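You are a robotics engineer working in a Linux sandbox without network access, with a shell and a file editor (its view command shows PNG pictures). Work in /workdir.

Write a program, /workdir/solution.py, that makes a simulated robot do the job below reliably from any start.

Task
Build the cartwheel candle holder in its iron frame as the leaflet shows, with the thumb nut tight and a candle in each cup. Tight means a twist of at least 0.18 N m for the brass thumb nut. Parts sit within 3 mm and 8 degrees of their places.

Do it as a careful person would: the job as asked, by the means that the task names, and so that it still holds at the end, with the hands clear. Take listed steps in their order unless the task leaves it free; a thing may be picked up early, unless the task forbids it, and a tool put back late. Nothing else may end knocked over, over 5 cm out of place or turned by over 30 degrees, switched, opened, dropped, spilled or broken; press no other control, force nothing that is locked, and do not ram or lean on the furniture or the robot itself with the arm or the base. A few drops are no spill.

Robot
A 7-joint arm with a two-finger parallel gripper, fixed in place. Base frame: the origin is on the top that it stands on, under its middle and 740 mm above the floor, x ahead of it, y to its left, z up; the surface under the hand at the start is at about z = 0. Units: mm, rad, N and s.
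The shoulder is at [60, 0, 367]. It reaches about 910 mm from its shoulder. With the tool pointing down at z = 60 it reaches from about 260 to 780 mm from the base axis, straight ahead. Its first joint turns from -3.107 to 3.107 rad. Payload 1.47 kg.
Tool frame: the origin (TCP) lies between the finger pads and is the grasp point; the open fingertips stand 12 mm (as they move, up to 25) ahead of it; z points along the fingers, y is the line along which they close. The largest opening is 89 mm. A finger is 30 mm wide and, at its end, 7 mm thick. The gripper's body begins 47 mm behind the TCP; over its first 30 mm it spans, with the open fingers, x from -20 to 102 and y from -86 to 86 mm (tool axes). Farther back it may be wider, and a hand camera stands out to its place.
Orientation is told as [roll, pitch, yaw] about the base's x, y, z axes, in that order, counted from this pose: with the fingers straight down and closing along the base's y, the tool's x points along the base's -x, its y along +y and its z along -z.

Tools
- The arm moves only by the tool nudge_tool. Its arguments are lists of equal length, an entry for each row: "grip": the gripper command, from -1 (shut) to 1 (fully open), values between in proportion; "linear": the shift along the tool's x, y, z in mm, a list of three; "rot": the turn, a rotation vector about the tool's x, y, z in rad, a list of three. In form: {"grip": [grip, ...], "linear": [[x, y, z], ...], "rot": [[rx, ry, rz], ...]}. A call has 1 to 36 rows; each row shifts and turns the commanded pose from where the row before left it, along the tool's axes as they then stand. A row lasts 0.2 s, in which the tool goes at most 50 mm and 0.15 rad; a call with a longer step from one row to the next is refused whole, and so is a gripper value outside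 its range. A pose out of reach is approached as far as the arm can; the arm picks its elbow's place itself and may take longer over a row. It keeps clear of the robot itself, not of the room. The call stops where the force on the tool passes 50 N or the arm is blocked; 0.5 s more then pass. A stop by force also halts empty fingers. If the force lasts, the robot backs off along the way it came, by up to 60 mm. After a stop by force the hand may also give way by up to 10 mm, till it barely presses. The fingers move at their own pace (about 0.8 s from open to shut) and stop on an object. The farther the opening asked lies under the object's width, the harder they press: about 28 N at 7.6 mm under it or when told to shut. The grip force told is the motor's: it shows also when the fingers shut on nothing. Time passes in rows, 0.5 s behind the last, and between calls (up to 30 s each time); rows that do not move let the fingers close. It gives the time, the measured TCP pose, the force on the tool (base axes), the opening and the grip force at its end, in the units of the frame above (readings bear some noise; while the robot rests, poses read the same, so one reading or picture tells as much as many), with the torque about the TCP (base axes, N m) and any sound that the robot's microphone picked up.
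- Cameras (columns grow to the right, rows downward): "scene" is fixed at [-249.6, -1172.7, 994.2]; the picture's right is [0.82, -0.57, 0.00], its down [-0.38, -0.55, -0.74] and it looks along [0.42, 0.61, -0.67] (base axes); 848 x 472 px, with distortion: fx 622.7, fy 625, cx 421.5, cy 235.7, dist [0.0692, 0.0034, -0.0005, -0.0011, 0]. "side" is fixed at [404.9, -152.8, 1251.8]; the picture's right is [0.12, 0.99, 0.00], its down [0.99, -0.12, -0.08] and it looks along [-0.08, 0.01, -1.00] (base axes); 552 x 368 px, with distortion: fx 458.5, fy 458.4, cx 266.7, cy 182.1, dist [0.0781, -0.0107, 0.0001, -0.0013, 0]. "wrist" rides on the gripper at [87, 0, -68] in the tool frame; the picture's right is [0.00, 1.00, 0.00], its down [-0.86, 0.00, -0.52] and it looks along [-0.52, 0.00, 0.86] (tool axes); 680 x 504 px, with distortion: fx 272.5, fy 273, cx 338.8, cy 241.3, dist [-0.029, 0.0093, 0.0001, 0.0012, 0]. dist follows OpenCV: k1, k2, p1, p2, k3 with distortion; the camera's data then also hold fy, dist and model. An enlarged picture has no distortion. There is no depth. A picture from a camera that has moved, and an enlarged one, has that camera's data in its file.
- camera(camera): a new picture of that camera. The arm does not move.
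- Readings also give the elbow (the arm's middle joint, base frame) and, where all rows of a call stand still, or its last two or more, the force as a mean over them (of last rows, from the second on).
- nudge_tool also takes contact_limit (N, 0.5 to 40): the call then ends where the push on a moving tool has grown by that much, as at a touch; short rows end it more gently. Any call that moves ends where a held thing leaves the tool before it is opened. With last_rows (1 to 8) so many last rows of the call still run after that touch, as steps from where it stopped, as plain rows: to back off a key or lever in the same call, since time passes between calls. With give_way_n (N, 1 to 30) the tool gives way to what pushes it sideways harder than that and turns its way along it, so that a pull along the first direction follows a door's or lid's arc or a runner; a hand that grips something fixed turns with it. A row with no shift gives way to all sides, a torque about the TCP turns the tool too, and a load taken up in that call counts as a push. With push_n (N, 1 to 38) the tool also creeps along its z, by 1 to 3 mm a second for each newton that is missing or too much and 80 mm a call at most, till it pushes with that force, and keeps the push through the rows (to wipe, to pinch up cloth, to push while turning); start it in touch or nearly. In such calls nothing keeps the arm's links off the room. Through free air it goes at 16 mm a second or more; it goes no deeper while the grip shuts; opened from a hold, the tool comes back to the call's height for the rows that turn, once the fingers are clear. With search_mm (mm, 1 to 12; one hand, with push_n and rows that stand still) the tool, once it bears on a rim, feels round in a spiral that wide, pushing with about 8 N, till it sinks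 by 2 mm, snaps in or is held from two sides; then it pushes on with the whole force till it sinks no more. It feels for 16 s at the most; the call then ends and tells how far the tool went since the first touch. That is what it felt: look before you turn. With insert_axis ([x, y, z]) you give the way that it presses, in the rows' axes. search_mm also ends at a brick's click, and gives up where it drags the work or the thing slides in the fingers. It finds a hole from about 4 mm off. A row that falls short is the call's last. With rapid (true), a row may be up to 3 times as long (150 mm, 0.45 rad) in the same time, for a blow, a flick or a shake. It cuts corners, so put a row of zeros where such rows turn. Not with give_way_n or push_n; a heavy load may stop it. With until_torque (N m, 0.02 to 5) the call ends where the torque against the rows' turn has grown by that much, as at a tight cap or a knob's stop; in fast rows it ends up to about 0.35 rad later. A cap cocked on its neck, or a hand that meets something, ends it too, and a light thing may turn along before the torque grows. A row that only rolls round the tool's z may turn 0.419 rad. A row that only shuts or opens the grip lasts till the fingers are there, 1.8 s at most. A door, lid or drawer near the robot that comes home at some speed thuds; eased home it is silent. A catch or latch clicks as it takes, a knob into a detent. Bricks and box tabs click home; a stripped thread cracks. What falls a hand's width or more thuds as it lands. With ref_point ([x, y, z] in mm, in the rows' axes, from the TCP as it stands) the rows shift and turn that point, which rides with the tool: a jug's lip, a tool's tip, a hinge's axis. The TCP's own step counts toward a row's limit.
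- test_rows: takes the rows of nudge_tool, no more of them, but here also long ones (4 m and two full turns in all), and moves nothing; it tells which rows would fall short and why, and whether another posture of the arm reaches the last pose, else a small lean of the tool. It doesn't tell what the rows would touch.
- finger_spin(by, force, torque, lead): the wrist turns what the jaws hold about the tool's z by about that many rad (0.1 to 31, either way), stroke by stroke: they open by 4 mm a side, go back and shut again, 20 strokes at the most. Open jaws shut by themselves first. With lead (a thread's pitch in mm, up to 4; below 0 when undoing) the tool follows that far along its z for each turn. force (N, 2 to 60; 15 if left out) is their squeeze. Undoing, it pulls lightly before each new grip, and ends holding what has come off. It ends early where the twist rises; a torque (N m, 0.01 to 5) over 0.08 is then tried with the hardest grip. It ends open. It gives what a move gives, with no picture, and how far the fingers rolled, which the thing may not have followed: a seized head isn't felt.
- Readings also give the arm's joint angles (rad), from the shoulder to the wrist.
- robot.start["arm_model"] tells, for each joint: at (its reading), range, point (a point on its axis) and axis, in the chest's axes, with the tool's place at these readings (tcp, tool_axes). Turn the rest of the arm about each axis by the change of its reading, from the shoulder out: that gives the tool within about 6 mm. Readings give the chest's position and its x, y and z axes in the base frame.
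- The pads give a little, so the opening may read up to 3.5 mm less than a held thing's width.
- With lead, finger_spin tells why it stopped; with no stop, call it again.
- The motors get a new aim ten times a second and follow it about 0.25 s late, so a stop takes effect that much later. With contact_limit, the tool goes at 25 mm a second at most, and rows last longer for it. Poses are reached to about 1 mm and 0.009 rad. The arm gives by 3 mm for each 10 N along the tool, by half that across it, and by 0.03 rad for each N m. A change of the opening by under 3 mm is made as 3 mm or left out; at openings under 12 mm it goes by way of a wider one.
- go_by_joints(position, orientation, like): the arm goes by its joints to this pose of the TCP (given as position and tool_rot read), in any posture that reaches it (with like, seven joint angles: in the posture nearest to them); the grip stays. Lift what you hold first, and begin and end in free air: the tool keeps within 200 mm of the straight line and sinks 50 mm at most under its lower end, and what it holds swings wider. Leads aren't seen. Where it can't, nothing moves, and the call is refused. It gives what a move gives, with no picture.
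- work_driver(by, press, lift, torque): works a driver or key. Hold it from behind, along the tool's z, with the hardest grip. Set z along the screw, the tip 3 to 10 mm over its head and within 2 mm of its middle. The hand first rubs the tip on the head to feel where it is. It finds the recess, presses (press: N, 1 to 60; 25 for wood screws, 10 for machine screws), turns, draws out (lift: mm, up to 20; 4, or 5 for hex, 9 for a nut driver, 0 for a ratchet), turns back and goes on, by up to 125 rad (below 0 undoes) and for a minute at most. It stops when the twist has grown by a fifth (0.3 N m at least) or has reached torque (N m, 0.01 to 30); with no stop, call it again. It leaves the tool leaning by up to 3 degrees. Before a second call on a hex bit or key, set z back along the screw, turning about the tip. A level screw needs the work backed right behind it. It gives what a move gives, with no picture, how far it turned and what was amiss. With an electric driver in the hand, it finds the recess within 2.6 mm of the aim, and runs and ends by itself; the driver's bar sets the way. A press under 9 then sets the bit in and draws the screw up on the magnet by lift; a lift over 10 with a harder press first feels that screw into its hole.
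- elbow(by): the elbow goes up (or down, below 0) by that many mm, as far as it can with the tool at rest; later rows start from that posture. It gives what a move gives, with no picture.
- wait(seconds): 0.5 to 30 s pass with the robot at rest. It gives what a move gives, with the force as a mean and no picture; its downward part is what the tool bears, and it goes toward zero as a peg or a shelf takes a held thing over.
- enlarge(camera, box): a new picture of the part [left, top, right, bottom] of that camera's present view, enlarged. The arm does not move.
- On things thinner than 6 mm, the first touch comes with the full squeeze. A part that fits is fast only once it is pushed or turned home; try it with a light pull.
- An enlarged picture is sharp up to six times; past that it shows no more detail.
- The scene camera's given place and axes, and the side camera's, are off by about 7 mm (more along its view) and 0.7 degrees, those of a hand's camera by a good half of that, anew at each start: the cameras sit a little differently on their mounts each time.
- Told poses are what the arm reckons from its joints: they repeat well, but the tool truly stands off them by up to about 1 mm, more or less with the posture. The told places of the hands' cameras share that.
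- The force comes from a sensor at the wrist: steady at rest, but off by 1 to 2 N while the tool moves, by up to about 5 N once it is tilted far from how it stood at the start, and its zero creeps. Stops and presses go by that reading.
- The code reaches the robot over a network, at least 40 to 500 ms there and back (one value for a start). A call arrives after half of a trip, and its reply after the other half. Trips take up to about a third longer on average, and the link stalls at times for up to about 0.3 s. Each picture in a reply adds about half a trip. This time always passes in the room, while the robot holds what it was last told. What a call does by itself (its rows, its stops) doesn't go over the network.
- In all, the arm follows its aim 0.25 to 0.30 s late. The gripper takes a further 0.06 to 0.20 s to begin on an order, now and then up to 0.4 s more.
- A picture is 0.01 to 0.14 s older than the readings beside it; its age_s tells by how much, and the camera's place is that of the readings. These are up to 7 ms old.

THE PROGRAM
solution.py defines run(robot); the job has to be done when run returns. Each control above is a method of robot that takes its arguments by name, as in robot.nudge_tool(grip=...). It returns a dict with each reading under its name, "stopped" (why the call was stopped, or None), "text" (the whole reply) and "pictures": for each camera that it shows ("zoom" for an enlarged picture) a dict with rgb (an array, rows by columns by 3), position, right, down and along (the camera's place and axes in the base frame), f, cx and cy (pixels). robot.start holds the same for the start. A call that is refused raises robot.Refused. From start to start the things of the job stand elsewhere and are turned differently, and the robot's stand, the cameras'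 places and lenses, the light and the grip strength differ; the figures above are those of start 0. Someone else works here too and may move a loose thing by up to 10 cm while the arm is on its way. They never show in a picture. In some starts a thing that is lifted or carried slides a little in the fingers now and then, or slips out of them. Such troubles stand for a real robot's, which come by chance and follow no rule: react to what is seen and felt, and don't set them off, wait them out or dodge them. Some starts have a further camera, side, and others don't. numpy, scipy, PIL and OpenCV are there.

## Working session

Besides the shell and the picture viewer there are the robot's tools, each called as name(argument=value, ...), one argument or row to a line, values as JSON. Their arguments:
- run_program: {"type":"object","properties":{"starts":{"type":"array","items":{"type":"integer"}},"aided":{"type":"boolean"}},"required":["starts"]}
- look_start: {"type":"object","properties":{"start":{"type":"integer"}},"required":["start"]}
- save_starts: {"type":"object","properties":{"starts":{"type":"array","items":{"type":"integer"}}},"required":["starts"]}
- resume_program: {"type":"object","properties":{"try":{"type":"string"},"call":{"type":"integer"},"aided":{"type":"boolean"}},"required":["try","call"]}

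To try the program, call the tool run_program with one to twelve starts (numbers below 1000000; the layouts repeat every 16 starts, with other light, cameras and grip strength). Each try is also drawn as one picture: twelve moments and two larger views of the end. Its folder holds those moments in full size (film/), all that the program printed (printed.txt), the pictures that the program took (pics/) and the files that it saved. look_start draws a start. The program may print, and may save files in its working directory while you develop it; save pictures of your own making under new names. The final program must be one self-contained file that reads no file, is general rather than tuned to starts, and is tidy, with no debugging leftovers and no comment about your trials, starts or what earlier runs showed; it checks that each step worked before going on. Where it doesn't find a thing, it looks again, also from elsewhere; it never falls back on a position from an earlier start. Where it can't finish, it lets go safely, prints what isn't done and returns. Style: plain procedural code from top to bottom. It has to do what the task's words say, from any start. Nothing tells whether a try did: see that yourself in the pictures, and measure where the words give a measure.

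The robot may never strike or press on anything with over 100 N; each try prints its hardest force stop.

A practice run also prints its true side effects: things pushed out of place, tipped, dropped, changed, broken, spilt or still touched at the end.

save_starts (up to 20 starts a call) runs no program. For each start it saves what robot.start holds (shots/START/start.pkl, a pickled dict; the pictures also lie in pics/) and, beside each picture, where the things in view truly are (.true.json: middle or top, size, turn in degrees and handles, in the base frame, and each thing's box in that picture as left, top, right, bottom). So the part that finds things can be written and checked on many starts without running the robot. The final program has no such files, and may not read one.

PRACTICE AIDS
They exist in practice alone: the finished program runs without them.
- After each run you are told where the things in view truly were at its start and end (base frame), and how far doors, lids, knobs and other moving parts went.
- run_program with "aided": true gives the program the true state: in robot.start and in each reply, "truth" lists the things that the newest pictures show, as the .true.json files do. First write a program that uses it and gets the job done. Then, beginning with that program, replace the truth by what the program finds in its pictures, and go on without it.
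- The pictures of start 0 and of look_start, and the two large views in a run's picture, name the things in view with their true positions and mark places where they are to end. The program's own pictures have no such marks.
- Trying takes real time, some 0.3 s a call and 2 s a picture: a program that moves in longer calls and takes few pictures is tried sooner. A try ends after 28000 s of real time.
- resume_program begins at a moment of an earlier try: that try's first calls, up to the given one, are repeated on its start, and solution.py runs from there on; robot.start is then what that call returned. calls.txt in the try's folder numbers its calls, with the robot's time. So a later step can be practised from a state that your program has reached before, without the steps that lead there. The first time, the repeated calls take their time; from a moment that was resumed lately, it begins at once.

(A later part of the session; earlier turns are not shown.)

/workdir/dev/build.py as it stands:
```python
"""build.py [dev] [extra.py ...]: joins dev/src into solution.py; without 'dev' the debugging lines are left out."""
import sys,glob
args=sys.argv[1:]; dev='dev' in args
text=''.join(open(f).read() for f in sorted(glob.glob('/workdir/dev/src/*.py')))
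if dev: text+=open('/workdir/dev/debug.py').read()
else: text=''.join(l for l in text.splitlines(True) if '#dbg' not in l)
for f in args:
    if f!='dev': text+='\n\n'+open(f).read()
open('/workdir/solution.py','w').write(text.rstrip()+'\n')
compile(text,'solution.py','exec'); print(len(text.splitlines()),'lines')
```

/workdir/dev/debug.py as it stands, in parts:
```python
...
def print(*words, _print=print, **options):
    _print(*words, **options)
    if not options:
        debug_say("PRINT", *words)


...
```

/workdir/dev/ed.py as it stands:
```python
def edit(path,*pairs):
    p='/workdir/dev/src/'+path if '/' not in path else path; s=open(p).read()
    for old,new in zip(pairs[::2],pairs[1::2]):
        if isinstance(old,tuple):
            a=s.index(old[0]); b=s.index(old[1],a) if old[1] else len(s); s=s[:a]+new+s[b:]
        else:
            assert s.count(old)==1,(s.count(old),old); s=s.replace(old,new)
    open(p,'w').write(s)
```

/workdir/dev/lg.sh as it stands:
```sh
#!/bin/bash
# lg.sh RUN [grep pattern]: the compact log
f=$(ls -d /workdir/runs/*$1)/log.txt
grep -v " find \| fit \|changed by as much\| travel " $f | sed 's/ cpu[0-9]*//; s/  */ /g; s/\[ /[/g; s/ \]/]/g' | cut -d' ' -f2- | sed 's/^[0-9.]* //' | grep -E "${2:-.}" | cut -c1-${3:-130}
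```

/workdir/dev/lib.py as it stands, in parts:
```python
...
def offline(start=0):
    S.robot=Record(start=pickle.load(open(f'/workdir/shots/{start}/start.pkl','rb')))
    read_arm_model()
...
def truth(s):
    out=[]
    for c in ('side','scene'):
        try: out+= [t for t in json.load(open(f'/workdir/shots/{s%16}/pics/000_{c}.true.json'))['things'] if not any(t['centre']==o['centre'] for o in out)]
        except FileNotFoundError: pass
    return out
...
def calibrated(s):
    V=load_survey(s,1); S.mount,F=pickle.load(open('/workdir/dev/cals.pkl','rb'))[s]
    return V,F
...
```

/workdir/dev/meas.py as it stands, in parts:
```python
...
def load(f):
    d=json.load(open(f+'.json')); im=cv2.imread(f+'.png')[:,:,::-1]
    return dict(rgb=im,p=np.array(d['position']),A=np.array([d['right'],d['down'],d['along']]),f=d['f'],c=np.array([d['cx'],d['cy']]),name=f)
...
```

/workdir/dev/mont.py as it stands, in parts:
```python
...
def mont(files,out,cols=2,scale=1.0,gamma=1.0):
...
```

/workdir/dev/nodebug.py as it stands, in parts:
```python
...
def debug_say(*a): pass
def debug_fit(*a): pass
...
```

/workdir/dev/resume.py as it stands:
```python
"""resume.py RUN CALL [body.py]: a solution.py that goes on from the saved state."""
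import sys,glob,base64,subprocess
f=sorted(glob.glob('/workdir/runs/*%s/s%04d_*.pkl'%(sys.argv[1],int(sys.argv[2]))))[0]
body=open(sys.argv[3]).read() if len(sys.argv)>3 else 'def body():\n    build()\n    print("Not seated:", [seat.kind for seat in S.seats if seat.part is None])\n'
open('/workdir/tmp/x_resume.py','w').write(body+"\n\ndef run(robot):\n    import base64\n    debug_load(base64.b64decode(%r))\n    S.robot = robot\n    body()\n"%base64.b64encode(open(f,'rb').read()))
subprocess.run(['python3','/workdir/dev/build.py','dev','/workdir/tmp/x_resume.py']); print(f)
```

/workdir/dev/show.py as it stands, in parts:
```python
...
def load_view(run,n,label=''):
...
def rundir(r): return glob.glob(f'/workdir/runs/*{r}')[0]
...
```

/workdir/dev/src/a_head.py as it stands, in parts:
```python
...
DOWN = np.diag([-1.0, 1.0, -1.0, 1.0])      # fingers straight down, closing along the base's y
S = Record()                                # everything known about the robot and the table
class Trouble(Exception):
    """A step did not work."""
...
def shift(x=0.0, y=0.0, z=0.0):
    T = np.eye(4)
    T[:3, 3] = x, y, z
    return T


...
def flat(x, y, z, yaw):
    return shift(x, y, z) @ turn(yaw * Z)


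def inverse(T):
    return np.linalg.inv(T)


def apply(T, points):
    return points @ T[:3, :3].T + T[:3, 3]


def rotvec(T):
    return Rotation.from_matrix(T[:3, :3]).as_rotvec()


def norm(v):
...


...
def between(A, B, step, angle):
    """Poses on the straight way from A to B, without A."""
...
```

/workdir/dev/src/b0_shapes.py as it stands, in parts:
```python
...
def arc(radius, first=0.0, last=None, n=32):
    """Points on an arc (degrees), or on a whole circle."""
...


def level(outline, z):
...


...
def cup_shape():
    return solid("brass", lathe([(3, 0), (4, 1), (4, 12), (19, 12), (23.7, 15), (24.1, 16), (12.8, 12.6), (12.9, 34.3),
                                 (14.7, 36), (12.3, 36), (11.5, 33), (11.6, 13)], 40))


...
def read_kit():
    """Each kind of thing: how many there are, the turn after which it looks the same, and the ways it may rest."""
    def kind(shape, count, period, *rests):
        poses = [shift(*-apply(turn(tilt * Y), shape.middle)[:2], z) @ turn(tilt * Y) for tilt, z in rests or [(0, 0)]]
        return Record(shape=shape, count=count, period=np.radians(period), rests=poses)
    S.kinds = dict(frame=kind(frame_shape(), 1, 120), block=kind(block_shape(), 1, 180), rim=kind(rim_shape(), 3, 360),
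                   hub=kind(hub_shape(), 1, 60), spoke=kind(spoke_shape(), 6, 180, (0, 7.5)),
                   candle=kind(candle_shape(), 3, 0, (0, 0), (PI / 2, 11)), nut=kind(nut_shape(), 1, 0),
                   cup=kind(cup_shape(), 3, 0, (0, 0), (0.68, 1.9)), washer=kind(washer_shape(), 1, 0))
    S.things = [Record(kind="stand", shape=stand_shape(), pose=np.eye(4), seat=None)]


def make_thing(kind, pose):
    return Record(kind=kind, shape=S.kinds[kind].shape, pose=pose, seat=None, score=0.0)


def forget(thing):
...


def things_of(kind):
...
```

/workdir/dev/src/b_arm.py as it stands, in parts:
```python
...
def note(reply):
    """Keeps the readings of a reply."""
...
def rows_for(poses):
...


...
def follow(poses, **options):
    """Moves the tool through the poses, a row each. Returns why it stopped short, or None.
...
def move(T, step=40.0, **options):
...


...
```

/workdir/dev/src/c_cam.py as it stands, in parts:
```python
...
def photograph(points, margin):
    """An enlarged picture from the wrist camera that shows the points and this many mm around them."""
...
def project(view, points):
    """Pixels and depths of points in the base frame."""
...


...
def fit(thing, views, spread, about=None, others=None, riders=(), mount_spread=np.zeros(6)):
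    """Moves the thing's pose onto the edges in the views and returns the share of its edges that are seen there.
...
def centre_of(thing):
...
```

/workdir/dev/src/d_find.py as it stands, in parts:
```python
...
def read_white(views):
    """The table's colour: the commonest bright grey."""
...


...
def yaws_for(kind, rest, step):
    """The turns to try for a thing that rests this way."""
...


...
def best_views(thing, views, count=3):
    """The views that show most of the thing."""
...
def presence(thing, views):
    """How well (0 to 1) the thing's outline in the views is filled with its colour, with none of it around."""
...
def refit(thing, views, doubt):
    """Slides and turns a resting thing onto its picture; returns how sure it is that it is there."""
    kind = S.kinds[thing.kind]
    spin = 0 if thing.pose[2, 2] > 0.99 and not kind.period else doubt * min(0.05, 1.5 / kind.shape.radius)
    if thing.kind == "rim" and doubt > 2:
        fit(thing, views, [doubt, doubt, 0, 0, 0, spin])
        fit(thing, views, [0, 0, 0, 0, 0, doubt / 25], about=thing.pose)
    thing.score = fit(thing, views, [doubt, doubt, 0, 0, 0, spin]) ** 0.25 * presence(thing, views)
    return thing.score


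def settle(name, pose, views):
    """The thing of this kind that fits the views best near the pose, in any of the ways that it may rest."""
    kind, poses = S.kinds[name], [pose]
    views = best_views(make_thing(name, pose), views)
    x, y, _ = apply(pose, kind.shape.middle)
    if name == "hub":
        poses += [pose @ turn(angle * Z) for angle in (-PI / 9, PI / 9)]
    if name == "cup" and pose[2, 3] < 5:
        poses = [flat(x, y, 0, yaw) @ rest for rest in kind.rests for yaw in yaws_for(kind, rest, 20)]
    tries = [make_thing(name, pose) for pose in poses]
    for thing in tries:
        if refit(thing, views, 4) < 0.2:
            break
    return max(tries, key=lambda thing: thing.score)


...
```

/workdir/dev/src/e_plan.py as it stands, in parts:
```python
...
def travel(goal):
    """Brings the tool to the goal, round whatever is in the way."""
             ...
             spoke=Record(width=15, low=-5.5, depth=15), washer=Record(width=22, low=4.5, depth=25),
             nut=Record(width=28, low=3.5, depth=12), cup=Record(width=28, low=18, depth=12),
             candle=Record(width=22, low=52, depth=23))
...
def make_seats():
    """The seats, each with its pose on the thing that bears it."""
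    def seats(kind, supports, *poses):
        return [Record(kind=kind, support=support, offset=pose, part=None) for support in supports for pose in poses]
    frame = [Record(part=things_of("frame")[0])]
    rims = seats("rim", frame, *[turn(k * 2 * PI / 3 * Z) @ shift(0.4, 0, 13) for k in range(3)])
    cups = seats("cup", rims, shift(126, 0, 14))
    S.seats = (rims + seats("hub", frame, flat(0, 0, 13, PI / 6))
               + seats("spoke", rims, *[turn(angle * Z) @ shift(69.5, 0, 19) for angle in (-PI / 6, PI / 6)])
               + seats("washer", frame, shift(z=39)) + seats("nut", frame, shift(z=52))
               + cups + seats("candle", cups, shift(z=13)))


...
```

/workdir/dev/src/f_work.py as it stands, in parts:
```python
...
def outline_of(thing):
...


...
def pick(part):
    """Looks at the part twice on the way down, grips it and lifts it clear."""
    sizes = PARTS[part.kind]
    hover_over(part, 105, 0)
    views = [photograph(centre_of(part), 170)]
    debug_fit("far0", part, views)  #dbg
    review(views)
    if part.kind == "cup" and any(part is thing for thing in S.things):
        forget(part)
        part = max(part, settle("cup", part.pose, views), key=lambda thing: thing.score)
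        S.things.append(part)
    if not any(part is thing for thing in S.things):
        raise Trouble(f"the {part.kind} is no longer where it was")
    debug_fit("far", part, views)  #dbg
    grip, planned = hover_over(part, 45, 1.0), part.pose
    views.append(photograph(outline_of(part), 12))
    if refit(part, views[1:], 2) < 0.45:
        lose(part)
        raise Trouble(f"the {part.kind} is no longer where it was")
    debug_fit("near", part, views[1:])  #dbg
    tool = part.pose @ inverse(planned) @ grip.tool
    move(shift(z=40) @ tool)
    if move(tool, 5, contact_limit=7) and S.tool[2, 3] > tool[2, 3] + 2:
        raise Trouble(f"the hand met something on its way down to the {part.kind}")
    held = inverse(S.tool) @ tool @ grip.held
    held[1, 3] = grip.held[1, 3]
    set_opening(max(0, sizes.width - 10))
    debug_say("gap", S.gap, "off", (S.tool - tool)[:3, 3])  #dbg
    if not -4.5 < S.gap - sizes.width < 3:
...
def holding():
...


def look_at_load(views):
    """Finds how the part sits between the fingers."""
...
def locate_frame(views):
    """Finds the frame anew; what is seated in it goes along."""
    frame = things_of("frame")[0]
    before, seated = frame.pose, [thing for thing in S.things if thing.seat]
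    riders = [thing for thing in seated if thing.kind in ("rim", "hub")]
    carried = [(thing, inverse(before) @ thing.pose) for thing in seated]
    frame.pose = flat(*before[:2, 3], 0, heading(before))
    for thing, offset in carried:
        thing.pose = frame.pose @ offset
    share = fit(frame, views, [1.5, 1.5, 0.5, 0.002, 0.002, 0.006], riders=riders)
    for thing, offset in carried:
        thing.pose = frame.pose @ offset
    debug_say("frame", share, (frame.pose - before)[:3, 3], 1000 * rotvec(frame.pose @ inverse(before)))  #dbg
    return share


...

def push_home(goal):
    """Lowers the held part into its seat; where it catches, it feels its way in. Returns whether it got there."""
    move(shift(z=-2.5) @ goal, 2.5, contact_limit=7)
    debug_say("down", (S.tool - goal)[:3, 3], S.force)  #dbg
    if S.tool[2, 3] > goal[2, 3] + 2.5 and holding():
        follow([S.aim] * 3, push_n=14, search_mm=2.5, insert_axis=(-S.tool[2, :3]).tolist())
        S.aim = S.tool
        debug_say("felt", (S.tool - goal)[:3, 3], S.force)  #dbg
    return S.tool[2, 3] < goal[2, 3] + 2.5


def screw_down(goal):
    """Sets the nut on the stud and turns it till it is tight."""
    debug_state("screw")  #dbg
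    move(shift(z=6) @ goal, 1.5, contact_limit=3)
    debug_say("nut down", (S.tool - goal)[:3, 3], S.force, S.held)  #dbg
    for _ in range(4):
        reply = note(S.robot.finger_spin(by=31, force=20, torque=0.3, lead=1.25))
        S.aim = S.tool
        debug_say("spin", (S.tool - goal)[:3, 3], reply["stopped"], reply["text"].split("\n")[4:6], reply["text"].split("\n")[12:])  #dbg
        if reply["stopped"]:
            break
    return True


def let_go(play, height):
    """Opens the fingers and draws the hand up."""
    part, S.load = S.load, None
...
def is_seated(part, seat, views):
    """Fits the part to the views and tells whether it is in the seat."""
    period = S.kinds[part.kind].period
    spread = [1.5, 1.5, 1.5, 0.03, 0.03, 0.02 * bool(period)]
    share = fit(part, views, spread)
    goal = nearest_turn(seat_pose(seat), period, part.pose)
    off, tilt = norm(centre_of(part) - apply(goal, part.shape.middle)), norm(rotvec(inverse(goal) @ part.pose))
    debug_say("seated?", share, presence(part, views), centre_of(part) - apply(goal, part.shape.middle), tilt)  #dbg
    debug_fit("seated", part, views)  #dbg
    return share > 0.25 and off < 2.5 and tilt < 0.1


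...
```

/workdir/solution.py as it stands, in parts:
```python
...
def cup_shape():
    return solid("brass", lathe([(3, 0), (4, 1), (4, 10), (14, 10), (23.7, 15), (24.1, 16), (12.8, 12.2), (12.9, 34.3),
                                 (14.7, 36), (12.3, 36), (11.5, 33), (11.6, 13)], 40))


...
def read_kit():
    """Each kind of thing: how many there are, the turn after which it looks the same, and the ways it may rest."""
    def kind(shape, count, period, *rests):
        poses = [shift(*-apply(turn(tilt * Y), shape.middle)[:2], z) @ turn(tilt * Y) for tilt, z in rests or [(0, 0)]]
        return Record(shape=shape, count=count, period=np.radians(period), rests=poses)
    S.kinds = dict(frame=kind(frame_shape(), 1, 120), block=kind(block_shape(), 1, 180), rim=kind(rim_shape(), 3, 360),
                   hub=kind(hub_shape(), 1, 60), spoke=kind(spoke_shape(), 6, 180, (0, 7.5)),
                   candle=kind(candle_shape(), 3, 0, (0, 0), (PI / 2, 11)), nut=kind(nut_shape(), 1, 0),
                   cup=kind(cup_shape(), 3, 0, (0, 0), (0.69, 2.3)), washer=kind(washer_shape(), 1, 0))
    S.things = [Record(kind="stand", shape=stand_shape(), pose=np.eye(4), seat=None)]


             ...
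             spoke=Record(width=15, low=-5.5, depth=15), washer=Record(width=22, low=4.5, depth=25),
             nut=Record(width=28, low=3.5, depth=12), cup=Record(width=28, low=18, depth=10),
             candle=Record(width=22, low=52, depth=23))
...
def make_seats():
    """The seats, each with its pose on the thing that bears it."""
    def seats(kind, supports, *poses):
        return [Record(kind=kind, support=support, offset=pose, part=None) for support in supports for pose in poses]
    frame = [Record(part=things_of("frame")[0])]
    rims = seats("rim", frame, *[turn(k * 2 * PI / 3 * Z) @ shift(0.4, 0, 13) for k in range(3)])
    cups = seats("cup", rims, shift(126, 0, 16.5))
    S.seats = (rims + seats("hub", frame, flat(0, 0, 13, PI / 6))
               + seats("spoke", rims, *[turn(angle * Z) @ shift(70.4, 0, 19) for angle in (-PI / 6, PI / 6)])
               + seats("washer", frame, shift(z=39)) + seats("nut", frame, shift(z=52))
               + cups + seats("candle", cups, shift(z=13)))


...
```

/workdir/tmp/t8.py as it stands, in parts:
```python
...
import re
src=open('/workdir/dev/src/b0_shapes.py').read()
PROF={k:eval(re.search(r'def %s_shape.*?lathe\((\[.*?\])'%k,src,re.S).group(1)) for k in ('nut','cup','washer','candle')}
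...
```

```bash
cd /workdir && export OMP_NUM_THREADS=1 OPENBLAS_NUM_THREADS=1 && python3 - <<'E'
exec(open('/workdir/dev/ed.py').read())
edit('b0_shapes.py','(4, 10), (14, 10), (23.7, 15), (24.1, 16), (12.8, 12.2),','(4, 12), (19, 12), (23.7, 15), (24.1, 16), (12.8, 12.6),','(0.69, 2.3)','(0.68, 1.9)')
edit('e_plan.py','shift(126, 0, 16.5)','shift(126, 0, 14)','low=18, depth=10','low=18, depth=12','shift(70.4, 0, 19)','shift(69.5, 0, 19)')
E
cat > tmp/t10.py <<'E'
exec(open('/workdir/dev/refine.py').read())
def both(pose,views):
    kind=S.kinds['cup']; x,y,_=apply(pose,kind.shape.middle); out=[]
    views=best_views(make_thing('cup',pose),views)
    for rest in kind.rests:
        res=[]
        for yaw in yaws_for(kind,rest,20):
            t=make_thing('cup',flat(x,y,0,yaw)@rest); spin=0 if rest[2,2]>.99 else .2
            sh=fit(t,views,[4,4,0,0,0,spin]); sh2=fit(t,views,[1.5,1.5,1,0,0,spin/3]); pr=presence(t,views); res.append((sh,sh2,pr))
        out.append(max(res,key=lambda r:r[1]*r[2]))
    return np.array(out).ravel(),len(views)
for s in map(int,sys.argv[1:]):
    if s==0:
        for run,ns in (('013_start0',(87,88,94,95)),('012_start13',(29,30,31,37,38,39,43,44,45))):
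          for n in ns:
            v=load_view(rundir(run),n); t=min(things_of('cup'),key=lambda t:norm(project(v,centre_of(t))[0]-[340,252])); forget(t)
            print('view',n,*both(t.pose,[v]))
        continue
    offline(0); V,F=calibrated(s); read_kit(); read_white(V[:8])
    for k,p in pickle.load(open(f'tmp/things{s}.pkl','rb'))[2:]: S.things.append(make_thing(k,p))
    for t in things_of('cup'):
        tr=min([q for q in truth(s) if 'cup' in q['name']],key=lambda q:norm(np.array(q['centre'])-centre_of(t)))
        if t.pose[2,3]>5: continue
        forget(t); print(s,tr['tilt'],*both(t.pose,V[:8])); S.things.append(t)
E
python3 tmp/t10.py 0 13 17 18 19 20 > tmp/o1 & python3 tmp/t10.py 22 23 24 25 26 28 30 31 > tmp/o2; wait; cat tmp/o1 tmp/o2 | paste - - 
```

```text
view 87 [0.64 0.86 0.88 0.75 0.76 0.88] 1	view 88 [0.92 0.93 0.83 0.38 0.39 0.78] 1
view 94 [0.71 0.79 0.85 0.76 0.82 0.85] 1	view 95 [0.94 0.94 0.84 0.53 0.56 0.82] 1
view 29 [0.3  0.34 0.8  0.42 0.88 0.87] 1	view 30 [0.33 0.35 0.81 0.31 0.86 0.87] 1
view 31 [0.35 0.36 0.72 0.69 0.93 0.88] 1	view 37 [0.77 0.92 0.95 0.26 0.32 0.73] 1
view 38 [0.9  0.89 0.85 0.28 0.28 0.75] 1	view 39 [0.78 0.75 0.88 0.17 0.22 0.71] 1
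view 43 [0.82 0.91 0.93 0.33 0.3  0.77] 1	view 44 [0.77 0.71 0.94 0.28 0.3  0.73] 1
view 45 [0.9  0.91 0.85 0.35 0.35 0.7 ] 1	13 0 [0.62 0.58 0.81 0.71 0.71 0.84] 1
13 0 [0.65 0.78 0.85 0.5  0.52 0.83] 2	13 39 [0.45 0.44 0.59 0.5  0.54 0.8 ] 2
17 0 [0.75 0.91 0.84 0.46 0.57 0.8 ] 2	17 0 [0.76 0.73 0.84 0.51 0.51 0.79] 2
17 0 [0.78 0.79 0.8  0.33 0.38 0.72] 3	18 0 [0.81 0.79 0.86 0.54 0.6  0.64] 2
18 0 [0.85 0.86 0.82 0.8  0.79 0.82] 1	18 39 [0.6  0.54 0.68 0.75 0.73 0.71] 1
19 0 [0.73 0.71 0.91 0.67 0.66 0.9 ] 1	19 0 [0.93 0.94 0.85 0.48 0.5  0.82] 1
19 40 [0.6  0.61 0.7  0.64 0.68 0.79] 1	20 0 [0.8  0.79 0.81 0.45 0.5  0.76] 3
20 0 [0.63 0.71 0.78 0.4  0.44 0.72] 2	20 0 [0.82 0.8  0.78 0.48 0.51 0.75] 2
22 0 [0.88 0.89 0.87 0.55 0.55 0.84] 1	22 0 [0.71 0.74 0.89 0.59 0.59 0.8 ] 2
22 0 [0.74 0.88 0.83 0.57 0.6  0.7 ] 2	23 0 [0.73 0.8  0.84 0.4  0.49 0.79] 2
23 0 [0.71 0.71 0.77 0.5  0.5  0.68] 1	23 39 [0.43 0.46 0.67 0.42 0.6  0.81] 2
24 0 [0.84 0.85 0.81 0.46 0.53 0.72] 3	24 0 [0.8  0.82 0.79 0.49 0.48 0.72] 3
25 0 [0.72 0.84 0.8  0.82 0.82 0.83] 1	25 0 [0.79 0.84 0.81 0.52 0.52 0.78] 2
25 0 [0.69 0.71 0.77 0.5  0.48 0.7 ] 1	26 0 [0.65 0.67 0.82 0.45 0.49 0.78] 2
26 0 [0.69 0.66 0.79 0.48 0.49 0.76] 2	28 0 [0.89 0.89 0.78 0.55 0.56 0.71] 2
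28 39 [0.34 0.34 0.65 0.52 0.51 0.77] 1	30 0 [0.83 0.86 0.84 0.52 0.6  0.72] 2
30 0 [0.73 0.73 0.79 0.48 0.51 0.71] 1	30 39 [0.47 0.45 0.67 0.6  0.61 0.8 ] 2
31 0 [0.7  0.68 0.84 0.6  0.61 0.74] 2	31 0 [0.74 0.73 0.83 0.49 0.51 0.8 ] 2
31 0 [0.74 0.73 0.73 0.56 0.55 0.66] 1	
```

```bash
cd /workdir && grep -c "text:" runs/013_start0/log.txt; python3 - <<'E'
exec(open('/workdir/dev/ed.py').read())
edit('d_find.py',
'''    thing.score = fit(thing, views, [doubt, doubt, 0, 0, 0, spin]) ** 0.25 * presence(thing, views)
''','''    thing.share = fit(thing, views, [doubt, doubt, 0, 0, 0, spin])
    if thing.kind == "cup":
        thing.share = fit(thing, views, [1.5, 1.5, 0.5, 0, 0, spin / 3])
    thing.score = thing.share ** 0.25 * presence(thing, views)
''',
'''    return max(tries, key=lambda thing: thing.score)''','''    return max(tries, key=lambda thing: thing.score * thing.share)''')
edit('b0_shapes.py','seat=None, score=0.0)','seat=None, score=0.0, share=0.0)')
edit('f_work.py',
('''    if part.kind == "cup" and any(''','''    if not any(part is thing'''),'',
'''    debug_fit("near", part, views[1:])  #dbg
''','''    if part.kind == "cup":
        forget(part)
        rival = settle("cup", part.pose, views)
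        refit(part, views, 1)
        debug_say("rival", rival.score, rival.share, rival.pose[:3, 2], "is", part.score, part.share, part.pose[:3, 2])  #dbg
        if rival.pose[:3, 2] @ part.pose[:3, 2] < 0.95 and rival.score * rival.share > part.score * part.share:
            S.things.append(rival)
            raise Trouble("the cup lies otherwise than it seemed")
        S.things.append(part)
        refit(part, views[1:], 1)
    debug_fit("near", part, views[1:])  #dbg
''',
'[1.5, 1.5, 0.5, 0.002, 0.002, 0.006]','[1.5, 1.5, 1, 0.002, 0.002, 0.006]',
('def push_home(goal):','def screw_down(goal):'),'''def push_home(goal):
    """Lowers the held part into its seat. Where it catches, it is tried a little aside and at last felt in."""
    for aside in [(0, 0), *arc(1.0, n=4)]:
        aim = goal @ S.held @ shift(*aside) @ inverse(S.held)
        if any(aside):
            move(shift(z=S.tool[2, 3] + 4 - aim[2, 3]) @ aim)
        move(shift(z=-2) @ aim, 2, contact_limit=4)
        debug_say("down", aside, (S.tool - goal)[:3, 3], S.force)  #dbg
        if S.tool[2, 3] < goal[2, 3] + 3 or not holding():
            break
    else:
        move(shift(z=S.tool[2, 3] + 1 - goal[2, 3]) @ goal)
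        follow([S.aim] * 3, push_n=8, search_mm=3, insert_axis=(-S.tool[2, :3]).tolist())
        S.aim = S.tool
        debug_say("felt", (S.tool - goal)[:3, 3], S.force)  #dbg
    if S.tool[2, 3] > goal[2, 3] + 5 or not holding():
        return False
    move(shift(z=-5) @ S.aim, 1.5, contact_limit=8)
    debug_say("pressed", (S.tool - goal)[:3, 3], S.force)  #dbg
    seated = goal @ S.held
    S.load.pose = S.tool @ S.held
    look_at_load([photograph(outline_of(S.load), 10)])
    debug_say("rest", (S.load.pose - seated)[:3, 3], 1000 * rotvec(S.load.pose @ inverse(seated)))  #dbg
    return (centre_of(S.load) - apply(seated, S.load.shape.middle))[2] < 3.5


''',
'''    off, tilt = norm(centre_of(part) - apply(goal, part.shape.middle)), norm(rotvec(inverse(goal) @ part.pose))
''','''    off, tilt = centre_of(part) - apply(goal, part.shape.middle), norm(rotvec(inverse(goal) @ part.pose))
''',
'share > 0.25 and off < 2.5 and tilt < 0.1','share > 0.25 and norm(off[:2]) < 2.8 and abs(off[2]) < 4 and tilt < 0.1')
E
python3 dev/build.py dev
```

```text
0
1485 lines
```

run_program(
  starts=[0],
)

```text
start 0: the program crashed; ended at 1263 s after 564 calls; force stops 0; side effects: wheel candle is still touched; picture: runs/016_start0/film.png
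truly, at the start (base frame, mm): iron wheel frame middle [327.0, -168.0, 32.0], turned -5.0 degrees; curved rim piece middle [345.0, 56.0, 13.0], turned 91.0 degrees; brass candle cup middle [560.0, -526.0, 18.0], turned 137.0 degrees; beeswax candle middle [430.0, -385.0, 56.0], turned -90.0 degrees; curved rim piece middle [300.0, 132.0, 13.0], turned 90.0 degrees; brass candle cup middle [287.0, -672.0, 18.0], turned -83.0 degrees; beeswax candle middle [430.0, -465.0, 56.0], turned -90.0 degrees; curved rim piece middle [301.0, 239.0, 13.0], turned 98.0 degrees; brass candle cup middle [507.0, -435.0, 18.0], turned -172.0 degrees; beeswax candle middle [430.0, -545.0, 56.0], turned -90.0 degrees; slotted wheel hub middle [316.0, 417.0, 13.0], turned -12.0 degrees; wheel spoke middle [230.0, -355.0, 8.0], turned 0.0 degrees; wheel spoke middle [216.0, -412.0, 8.0], turned 163.0 degrees; wheel spoke middle [456.0, -648.0, 8.0], turned 76.0 degrees; wheel spoke middle [263.0, -497.0, 8.0], turned -26.0 degrees; wheel spoke middle [76.0, -484.0, 8.0], turned -142.0 degrees
truly, at the end (base frame, mm): iron wheel frame middle [324.0, -166.0, 32.0], turned -5.0 degrees; curved rim piece middle [423.0, -174.0, 26.0], turned -5.0 degrees; brass candle cup middle [251.0, -269.0, 45.0], turned 131.0 degrees; beeswax candle middle [271.0, -50.0, 94.0], turned -64.0 degrees; curved rim piece middle [282.0, -75.0, 26.0], turned 115.0 degrees; brass candle cup middle [449.0, -176.0, 45.0], turned -28.0 degrees; beeswax candle middle [81.0, -446.0, 75.0], turned -122.0 degrees; curved rim piece middle [267.0, -247.0, 26.0], turned -125.0 degrees; brass candle cup middle [271.0, -50.0, 45.0], turned -150.0 degrees; beeswax candle middle [251.0, -269.0, 94.0], turned -76.0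 degrees; slotted wheel hub middle [325.0, -165.0, 26.0], turned -125.0 degrees; wheel spoke middle [318.0, -236.0, 32.0], turned -95.0 degrees; wheel spoke middle [388.0, -136.0, 32.0], turned -154.0 degrees; wheel spoke middle [267.0, -125.0, 32.0], turned -35.0 degrees; wheel spoke middle [260.0, -196.0, 32.0], turned 25.0 degrees; wheel spoke middle [331.0, -95.0, 32.0], turned -95.0 degrees
Trying again, because the hand met something on its way down to the rim.
Trying again, because the rim is no longer where it was.
Trying again, because the rim is no longer where it was.
Trying again, because the candle does not sit right.
Trying again, because the candle does not go into its seat.
Traceback (most recent call last):
  File "solution.py", line 1393, in run
    build()
    ~~~~~^^
  File "solution.py", line 1377, in build
    next_step(empty[0].kind)
    ~~~~~~~~~^^^^^^^^^^^^^^^
  File "solution.py", line 1354, in next_step
    put_aside()
    ~~~~~~~~~^^
  File "solution.py", line 1331, in put_aside
    travel(shift(z=25) @ spot.pose @ inverse(S.held))
    ~~~~~~^^^^^^^^^^^^^^^^^^^^^^^^^^^^^^^^^^^^^^^^^^^
  File "solution.py", line 899, in travel
    if set_posture(goal, q) or not arrived(goal, 4):
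       ~~~~~~~~~~~^^^^^^^^^
  File "solution.py", line 393, in set_posture
    reply = note(S.robot.go_by_joints(position=T[:3, 3].tolist(), orientation=angles.tolist(), like=q.tolist()))
                 ~~~~~~~~~~~~~~~~~~~~^^^^^^^^^^^^^^^^^^^^^^^^^^^^^^^^^^^^^^^^^^^^^^^^^^^^^^^^^^^^^^^^^^^^^^^^^^
Refused: it found no way there; nothing moved
```

```bash
cd /workdir && dev/lg.sh 016_start0 'PRINT|seated|down|felt|rest|pressed' 100 | sed 's/^c[0-9]* //' | awk '{printf "%s | ", $0} /seated|PRINT/{print ""}' | sed 's/ \[[^]]*\] | p[0-9]* / | /g' | cut -c1-420
```

```text
p14 PRINT Trying again, because the hand met something on its way down to the rim. | 
p15 PRINT Trying again, because the rim is no longer where it was. | 
p18 down (0, 0) [0.3 0.08 1.55] | pressed [0.1 0.18 1.15] | rest [0.68 -2.23 2.55] | seated? 0.92 0.79 [-0.05 0.4 1.29] 0.01 | 
p22 PRINT Trying again, because the rim is no longer where it was. | 
p27 down (0, 0) [-0.54 -0.24 2.23] | pressed [-0.44 -0.14 1.13] | rest [0.08 -1.38 -0.27] | seated? 0.92 0.82 [-0.71 -0.32 1.85] 0.01 | 
p32 down (0, 0) [0.73 0.36 0.55] | pressed [0.83 0.36 0.55] | rest [1.47 0.25 1.61] | seated? 0.9 0.88 [1.12 0.3 1.54] 0.01 | 
p38 down (0, 0) [-0.09 -0.84 14.1] | down [1. 0.] [0.11 -0.94 11.5] | down [0. 1.] [-0.09 -1.04 9.1] | down [-1. 0.] [-0.09 -0.24 12.2] | down [-0. -1.] [-0.29 -0.74 4.2] | felt [-0.39 -1.04 1.] | pressed [-0.19 -1.24 0.9] | rest [-0.21 -1.23 1.54] | seated? 0.78 0.82 [0.79 -0.99 2.23] 0.01 | 
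p44 down (0, 0) [0.99 0.09 12.71] | down [1. 0.] [0.99 -1.31 12.41] | down [0. 1.] [0.29 1.59 13.61] | down [-1. 0.] [-0.91 0.69 11.81] | down [-0. -1.] [-0.71 -0.81 12.31] | felt [-0.61 0.99 -1.09] | pressed [-0.61 0.99 -1.09] | rest [-1.93 1.79 0.66] | seated? 0.84 0.95 [-0.9 0.63 0.29] 0.02 | 
p50 down (0, 0) [0.57 0.07 11.5] | down [1. 0.] [-0.53 -0.03 -0.7] | pressed [-0.53 -0.03 -0.7] | rest [-1.09 0.33 -0.72] | seated? 0.81 0.94 [0.59 -0.34 0.44] 0.0 | 
p56 down (0, 0) [0.03 0.42 12.31] | down [1. 0.] [-0.67 -1.08 11.11] | down [0. 1.] [0.03 -0.28 12.11] | down [-1. 0.] [0.73 0.32 12.71] | down [-0. -1.] [-0.07 0.52 11.61] | felt [0.53 0.02 -1.49] | pressed [0.53 -0.08 -1.49] | rest [0.06 -0.38 0.3] | seated? 0.8 0.94 [-0.09 -0.14 0.03] 0.02 | 
p62 down (0, 0) [0.75 -0.08 12.72] | down [1. 0.] [-0.45 1.12 13.32] | down [0. 1.] [-0.45 0.22 10.92] | down [-1. 0.] [-0.15 -0.98 11.62] | down [-0. -1.] [1.05 -0.18 -0.28] | pressed [1.05 -0.08 -0.28] | rest [1.04 0.49 1.39] | seated? 0.81 0.93 [1.01 0.54 2.09] 0.01 | 
p68 down (0, 0) [0.91 -0.1 -0.28] | pressed [0.21 -0.4 -0.28] | rest [-0.38 -0.7 -0.2] | seated? 0.8 0.9 [0.72 -0.26 0.19] 0.01 | 
p74 down (0, 0) [0.43 -0.09 12.48] | down [1. 0.] [-0.07 -1.39 12.28] | down [0. 1.] [1.13 0.41 11.18] | down [-1. 0.] [-0.07 1.01 -0.32] | pressed [0.03 1.11 -0.32] | rest [0.15 2.27 -0.41] | seated? 0.86 0.93 [0.12 -1.08 1.18] 0.01 | 
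p80 down (0, 0) [-0.41 0.03 1.18] | pressed [-0.41 0.13 1.18] | rest [-0.36 0.18 1.27] | seated? 0.81 0.31 [-0.13 0.44 0.55] 0.0 | 
p86 nut down [0.18 0.31 8.53] [0.4 1.2 -2.4] | seated? 0.87 0.88 [-1.09 0.24 1.71] 0.02 | 
p91 down (0, 0) [0.04 -0.12 -0.8] | pressed [0.04 -0.02 -0.8] | rest [0.02 -0.04 -0.6] | seated? 0.94 0.87 [-0.99 0.56 -2.88] 0.01 | 
p97 down (0, 0) [0.62 0.07 8.72] | down [1. 0.] [0.42 0.57 8.32] | down [0. 1.] [-0.48 -0.03 6.72] | down [-1. 0.] [-1.38 -0.83 -1.98] | pressed [-0.68 0.07 -2.98] | rest [0.22 -0.39 -1.17] | seated? 0.83 0.91 [0.02 -0.22 -1.39] 0.0 | 
p103 down (0, 0) [-0.25 0.33 9.68] | down [1. 0.] [0.75 0.33 9.48] | down [0. 1.] [-0.35 0.83 -0.12] | pressed [-0.45 0.63 -1.12] | rest [-0.67 0.62 -0.51] | seated? 0.9 0.83 [-0.33 0.06 -1.23] 0.0 | 
p109 down (0, 0) [0.46 0.4 5.14] | down [1. 0.] [1.36 -0.2 5.14] | down [0. 1.] [-0.94 1.4 5.24] | down [-1. 0.] [-0.84 -0.4 5.14] | down [-0. -1.] [0.46 -0.8 5.24] | felt [2.76 1.2 4.84] | pressed [3.26 1.1 4.74] | rest [1.75 1.84 4.47] | down (0, 0) [-0.31 0.07 4.84] | down [1. 0.] [1.49 -0.23 5.14] | down [0. 1.] [-0.01 0.87 4.94] | down [-1. 0.] [-1.11 -0.53 5.04] | down [-0. -1.] [-0.41 -0.63 4.94] | felt [0.19 
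p118 down (0, 0) [-0.26 -0.45 4.55] | down [1. 0.] [1.14 0.45 5.25] | down [0. 1.] [0.34 0.65 4.55] | down [-1. 0.] [-1.06 -0.25 4.35] | down [-0. -1.] [0.34 -1.45 4.75] | felt [2.04 1.05 4.25] | pressed [3.04 1.05 4.35] | rest [2.58 -0.88 3.51] | seated? 0.9 0.95 [0.04 -0.01 4.04] 0.02 | 
p120 PRINT Trying again, because the candle does not sit right. | 
p124 down (0, 0) [-0.69 0.4 4.62] | down [1. 0.] [0.61 0.6 5.12] | down [0. 1.] [0.21 0.2 4.72] | down [-1. 0.] [-1.09 -0.1 4.72] | down [-0. -1.] [0.61 -1.4 4.92] | felt [-0.89 2. 4.42] | pressed [-0.79 2.1 4.42] | rest [1.33 -0.41 3.47] | seated? 0.82 0.96 [-2.11 0.8 2.78] 0.02 | 
p130 down (0, 0) [-0.15 -0.24 4.72] | down [1. 0.] [0.45 -0.04 4.42] | down [0. 1.] [0.15 1.26 4.52] | down [-1. 0.] [-0.85 -0.04 4.62] | down [-0. -1.] [0.45 -1.14 4.52] | felt [0.55 1.76 4.42] | pressed [1.35 1.46 4.42] | rest [-0.23 0.52 4.15] | down (0, 0) [0.44 -0.08 5.08] | down [1. 0.] [0.74 0.02 4.78] | down [0. 1.] [-0.16 1.12 4.68] | down [-1. 0.] [-1.16 -0.08 4.78] | down [-0. -1.] [0.74 -1.08 4.98] | felt
```

```bash
cd /workdir && export OMP_NUM_THREADS=1; tail -4 runs/016_start0/log.txt | cut -c1-260; sed -n '/c28 /,/c60 /p' runs/016_start0/log.txt | grep -v "find\|held\|frame" | sed 's/ cpu[0-9]*//; s/  */ /g' | cut -c7-150 | head -24; python3 -c "
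import json; d=json.load(open('shots/13/pics/000_side.true.json')); print([k for k in d], [ (k,str(v)[:600]) for k,v in d.items() if k!='things'])"; cat > tmp/b1.py <<'E'
def body():
    f = things_of("frame")[0]
    S.opening = 30
    for yaw in (0, 2):
        T = flat(*f.pose[:2, 3], 110, yaw) @ DOWN
        travel(T)
        cmd = S.aim
        def go(d, n, **o):
            nonlocal cmd
            out = []
            for _ in range(n):
                S.aim = cmd; nxt = shift(*d) @ cmd
                note(S.robot.nudge_tool(**rows_for(between(cmd, nxt, 2, 1)), **o)); cmd = nxt
                out.append((S.tool - cmd)[:3, 3])
            out = np.array(out)
            debug_say("TRY", d, o, "x", out[:, 0].round(1), "y", out[:, 1].round(1), "z", out[:, 2].mean().round(1))
        go((0, 0, -2), 10); go((0, 0, 2), 10); go((0, 0, -2), 10, contact_limit=4); go((0, 0, 20), 1); go((0, 0, 0.0001), 3); go((0, 0, -20), 1); go((.5, 0, 0), 8); go((-.5, 0, 0), 8); go((0, .5, 0), 8); go((0, -.5, 0), 8)
        S.aim = cmd
E
python3 dev/resume.py 013_start0 133 tmp/b1.py;  python3 dev/show.py 012_start13 3 0.8 43r 37r 45r
```

```text
1233.6 c558 p138 cpu182 down [-0. -1.] [-0.06 -0.49  6.03] [ 0.1 -0.1 -0.3]
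1251.7 c560 p138 cpu182 felt [ 1.64 -1.29  5.93] [-0.3  2.1  6. ]
1253.1 c561 p138 cpu182 PRINT Trying again, because the candle does not go into its seat.
1261.6 c563 p138 cpu184    travel 20 to [  79.51 -435.04   98.67] off [ 0.79 -4.86  1.23] 0.01 q [-1.52  0.31  0.01  2.52  0.13  0.15 -0.25] is [ 0.65 -0.51 -2.31  2.41 -1.06  0.36  0.63]
c28 p11 travel 16 to [ 343.93 -154.89 280.62] off [-0.43 -0.31 0.48] 0.01 q [-0.47 -0.41 0. 2.58 -0.06 1.02 2.3 ] is [-1.19 -0.54 0.67 2.57 0.31
c29 p12 mount [2.41 5.44 0.4 ] [-2.92 -3.27 -4.15] white [0.55 0.54 0.57]
c29 p12 grip rim [301.87 239.07 13. ] cost 0.51 play 18 [ 0. -0. -0.7]
 c31 p12 travel 23 to [298.46 264.48 144.55] off [ 1.04 -0.08 0.75] 0.0 q [0.84 0. 0. 2.66 0. 0.48 0.7 ] is [-0.31 0.01 1.15 2.65 -0.03 0.48 0.7
 c32 p13 fit far0 rim [301.87 239.07 13. ] yaw 1.7 score 0.78 p 13
 c32 p13 fit far rim [300.64 238.11 13. ] yaw 1.7 score 0.87 p 13
 c32 p13 grip rim [300.64 238.11 13. ] cost 0.51 play 18 [ 0. -0. -0.71]
 c33 p13 travel 1 to [297.29 263.53 84.55] off [ 0.11 0.37 -0.55] 0.0 q [0.84 0.22 0. 2.66 0. 0.26 0.71] is [-0.03 0.33 0.74 2.62 -0.68 0.35 1.2
 c34 p14 fit near rim [300.36 238.4 13. ] yaw 1.7 score 0.86 p 14
 c36 p14 stopped: stopped in row 9: the force on the tool changed by as much as was asked; the commanded pos
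 c36 p14 PRINT Trying again, because the hand met something on its way down to the rim.
 c37 p14 grip rim [300.36 238.4 13. ] cost 0.51 play 18 [ 0. -0. -0.71]
 c38 p14 travel 1 to [297. 263.82 144.55] off [-0.5 -0.22 -0.75] 0.0 q [0.84 0. 0. 2.66 0. 0.48 0.71] is [-0.36 0.01 1.19 2.67 -0.02 0.48 0.72]
 c39 p15 fit far0 rim [300.36 238.4 13. ] yaw 1.7 score 0.86 p 15
 c39 p15 gone rim [297.55 241.16 13. ] 0.08
 c39 p15 PRINT Trying again, because the rim is no longer where it was.
 c40 p15 grip rim [344.33 55.98 13. ] cost 1.25 play 18 [ 0. -0. -0.12]
 c41 p15 travel 12 to [325.12 79.86 144.55] off [-0.32 0.44 0.45] 0.0 q [ 0.29 -0.25 -0. 2.93 0. 0.46 0.12] is [-0.34 -0.31 0.74 2.91 0.45 0.5 -
 c42 p16 fit far0 rim [344.33 55.98 13. ] yaw 1.59 score 0.71 p 16
 c42 p16 fit far rim [344.01 54.85 13. ] yaw 1.59 score 0.84 p 16
 c42 p16 grip rim [344.01 54.85 13. ] cost 0.96 play 18 [ 0. -0. -0.26]
 c43 p16 travel 1 to [343.61 80.49 84.55] off [ 0.09 -0.39 0.15] 0.0 q [0.28 0.09 0. 2.86 0. 0.18 0.26] is [-0.57 0.14 0.73 2.84 -0.45 0.22 0.58
 c44 p17 fit near rim [342.83 55.6 13. ] yaw 1.59 score 0.87 p 17
 c47 p17 gap 28.1 off [ 0.17 -0.24 0.25]
['time_s', 'things'] [('time_s', '0.0')]
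1512 lines
/workdir/runs/013_start0/s0133_spoke.pkl
```

resume_program(
  try="013_start0",
  call=133,
)

```text
start 0: the program ran to its end; ended at 426 s after 136 calls; force stops 0; side effects: none; picture: runs/017_start0/film.png
truly, at the start (base frame, mm): iron wheel frame middle [327.0, -168.0, 32.0], turned -5.0 degrees; curved rim piece middle [345.0, 56.0, 13.0], turned 91.0 degrees; brass candle cup middle [560.0, -526.0, 18.0], turned 137.0 degrees; beeswax candle middle [430.0, -385.0, 56.0], turned -90.0 degrees; curved rim piece middle [300.0, 132.0, 13.0], turned 90.0 degrees; brass candle cup middle [287.0, -672.0, 18.0], turned -83.0 degrees; beeswax candle middle [430.0, -465.0, 56.0], turned -90.0 degrees; curved rim piece middle [301.0, 239.0, 13.0], turned 98.0 degrees; brass candle cup middle [507.0, -435.0, 18.0], turned -172.0 degrees; beeswax candle middle [430.0, -545.0, 56.0], turned -90.0 degrees; slotted wheel hub middle [316.0, 417.0, 13.0], turned -12.0 degrees; wheel spoke middle [230.0, -355.0, 8.0], turned 0.0 degrees; wheel spoke middle [216.0, -412.0, 8.0], turned 163.0 degrees; wheel spoke middle [456.0, -648.0, 8.0], turned 76.0 degrees; wheel spoke middle [263.0, -497.0, 8.0], turned -26.0 degrees; wheel spoke middle [76.0, -484.0, 8.0], turned -142.0 degrees
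truly, at the end (base frame, mm): iron wheel frame middle [327.0, -168.0, 32.0], turned -5.0 degrees; curved rim piece middle [284.0, -78.0, 26.0], turned 115.0 degrees; brass candle cup middle [560.0, -526.0, 18.0], turned 137.0 degrees; beeswax candle middle [430.0, -385.0, 56.0], turned -90.0 degrees; curved rim piece middle [270.0, -249.0, 26.0], turned -125.0 degrees; brass candle cup middle [287.0, -672.0, 18.0], turned -83.0 degrees; beeswax candle middle [430.0, -465.0, 56.0], turned -90.0 degrees; curved rim piece middle [426.0, -175.0, 26.0], turned -5.0 degrees; brass candle cup middle [507.0, -435.0, 18.0], turned -172.0 degrees; beeswax candle middle [430.0, -545.0, 56.0], turned -90.0 degrees; slotted wheel hub middle [327.0, -168.0, 26.0], turned -62.0 degrees; wheel spoke middle [230.0, -355.0, 8.0], turned 0.0 degrees; wheel spoke middle [216.0, -412.0, 8.0], turned 163.0 degrees; wheel spoke middle [268.0, -128.0, 32.0], turned -35.0 degrees; wheel spoke middle [263.0, -497.0, 8.0], turned -26.0 degrees; wheel spoke middle [76.0, -484.0, 8.0], turned -142.0 degrees
```

```bash
cd /workdir && dev/lg.sh 017_start0 'TRY' 200 | cut -d' ' -f4-
```

```text
(0, 0, -2) {} x [-0.1 -0.1 0.1 -0.1 -0.1 -0.1 0.2 0.1 0.1 -0.7] y [-0.2 -0.2 -0.2 0.3 -0.1 0.1 -0. 0.2 0.4 -0.4] z -0.1
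(0, 0, 2) {} x [-0.2 -0.4 -0.5 -0.7 -0.2 -0.3 -0.5 -0.7 -0.8 -0.5] y [-0.2 -0.4 -0.2 -0.3 -0.3 -0.1 -0.1 -0.5 -0.1 -0.] z -0.0
(0, 0, -2) {'contact_limit': 4} x [-0.6 -0.5 -0.2 -0.1 0. 0. -0.5 -0.2 0. -0.2] y [-0.2 -0.3 -0.2 -0.3 -0.4 -0.2 0.1 -0.1 0.1 -0.1] z 0.3
(0, 0, 20) {} x [-0.2] y [0.2] z 0.1
(0, 0, 0.0001) {} x [-0.3 -0.3 -0.3] y [0.2 0.2 0.2] z -0.1
(0, 0, -20) {} x [-0.5] y [0.1] z 0.0
(0.5, 0, 0) {} x [0.1 -0.5 0.4 -0.2 -0.7 -0.3 0. -0.5] y [-0.3 -0.3 0.1 -0. -0. -0.6 0.3 0.2] z 0.1
(-0.5, 0, 0) {} x [0. 0.4 -0.7 -0.1 0.4 -0.1 -0.1 -0.4] y [0.2 0.2 -0.1 -0.1 -0. 0.4 -0.4 0.1] z -0.2
(0, 0.5, 0) {} x [-0.4 -0.4 0.1 -0.7 0.1 0. -0.2 -0.2] y [-0.4 -0.9 -0.4 -0.4 0.2 -0.4 0.6 -0.] z -0.2
(0, -0.5, 0) {} x [-0.2 -0.1 -0.1 -0.1 -0.9 0.1 -0.4 -0.4] y [0.5 -0.4 0.2 0.7 -0. 0.1 -0.2 0.4] z 0.0
(0, 0, -2) {} x [0.1 0.2 -0.4 -0.2 -0.1 -0.1 -0.4 0. -0.1 0.] y [0. -0.5 -0.2 0.1 -0.1 0.2 -0.1 0.2 0.3 0.1] z 0.3
(0, 0, 2) {} x [0. -0.2 -0.4 -0.2 -0.6 -0.5 -0.5 -0.4 -0.3 -0.5] y [0. 0.3 0.2 0. 0.2 0.3 0.3 0.1 0. 0.4] z 0.0
(0, 0, -2) {'contact_limit': 4} x [-0.3 -0.4 -0.3 0. 0. -0.3 -0.2 -0.2 -0.3 -0.1] y [0.1 -0.1 0.2 0.1 0. 0.1 0.2 -0.1 -0.1 0.] z 0.1
(0, 0, 20) {} x [-0.6] y [0.] z -0.2
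(0, 0, 0.0001) {} x [-0.5 -0.5 -0.5] y [-0.1 -0.1 -0.1] z -0.2
(0, 0, -20) {} x [-0.2] y [0.] z 0.3
(0.5, 0, 0) {} x [-0.8 -0.5 -0.2 0.1 -0.4 -0.5 -0.1 -0.7] y [-0.1 -0.8 0.2 -0.6 -0.5 0.2 -0.4 -0.3] z 0.1
(-0.5, 0, 0) {} x [-0.2 0.3 -0.2 -0.1 -0.2 0.3 0.1 -0.3] y [-0.3 -0.3 0.4 -0.5 0.3 0.2 -0.9 0.1] z -0.0
(0, 0.5, 0) {} x [-0.3 -0.4 -0.5 -0.5 0.1 -0.7 -0.1 -0.1] y [-0.4 0.4 -0.1 -0.6 -0.5 -0.2 0. -0.5] z -0.2
(0, -0.5, 0) {} x [-0.1 -0.1 -0.6 -0.3 -0.3 -0.2 -0.2 -0.8] y [0. 0.5 0. 0.3 -0.7 -0.1 0.3 0.] z -0.2
```

View /workdir/tmp/m.png

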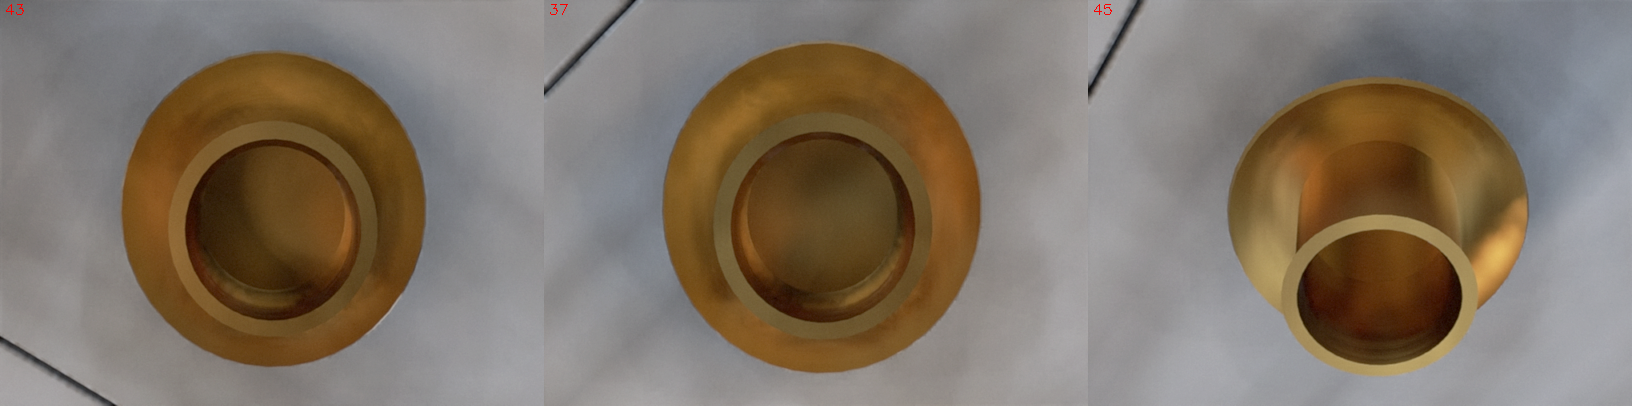

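```bash
cd /workdir && export OMP_NUM_THREADS=1; cat > tmp/t11.py <<'E'
exec(open('/workdir/dev/refine.py').read())
run=rundir('012_start13'); ims=[]
for n in (43,45,46,29,31,32):
    v=load_view(run,n); t=min(things_of('cup'),key=lambda t:norm(project(v,centre_of(t))[0]-[340,252])); forget(t)
    t=settle('cup',t.pose,[v]); fit(t,[v],[1,1,1,.01,.01,.01])
    k=3; c=project(v,apply(t.pose,30*Z))[0]; im=(255*(cv2.GaussianBlur(v.rgb,(0,0),.7)[:,:,::-1]/255.)**.5).astype(np.uint8)
    im=cv2.resize(im,None,fx=k,fy=k,interpolation=cv2.INTER_CUBIC)
    for z,col in ((13,(255,0,0)),(16,(0,255,0))):
        for u in (project(v,apply(t.pose,level(arc(11.5,n=40),z)))[0]+.5)*k-.5: cv2.circle(im,tuple(np.rint(u).astype(int)),1,col,-1)
    x,y=(c*k).astype(int); h=380; im=cv2.copyMakeBorder(im,h,h,h,h,0)[y:y+2*h,x:x+2*h]; ims.append(cv2.resize(im,None,fx=.7,fy=.7,interpolation=cv2.INTER_AREA))
mont(ims,'tmp/m.png',3)
E
python3 tmp/t11.py
```

```text
(no output)
```

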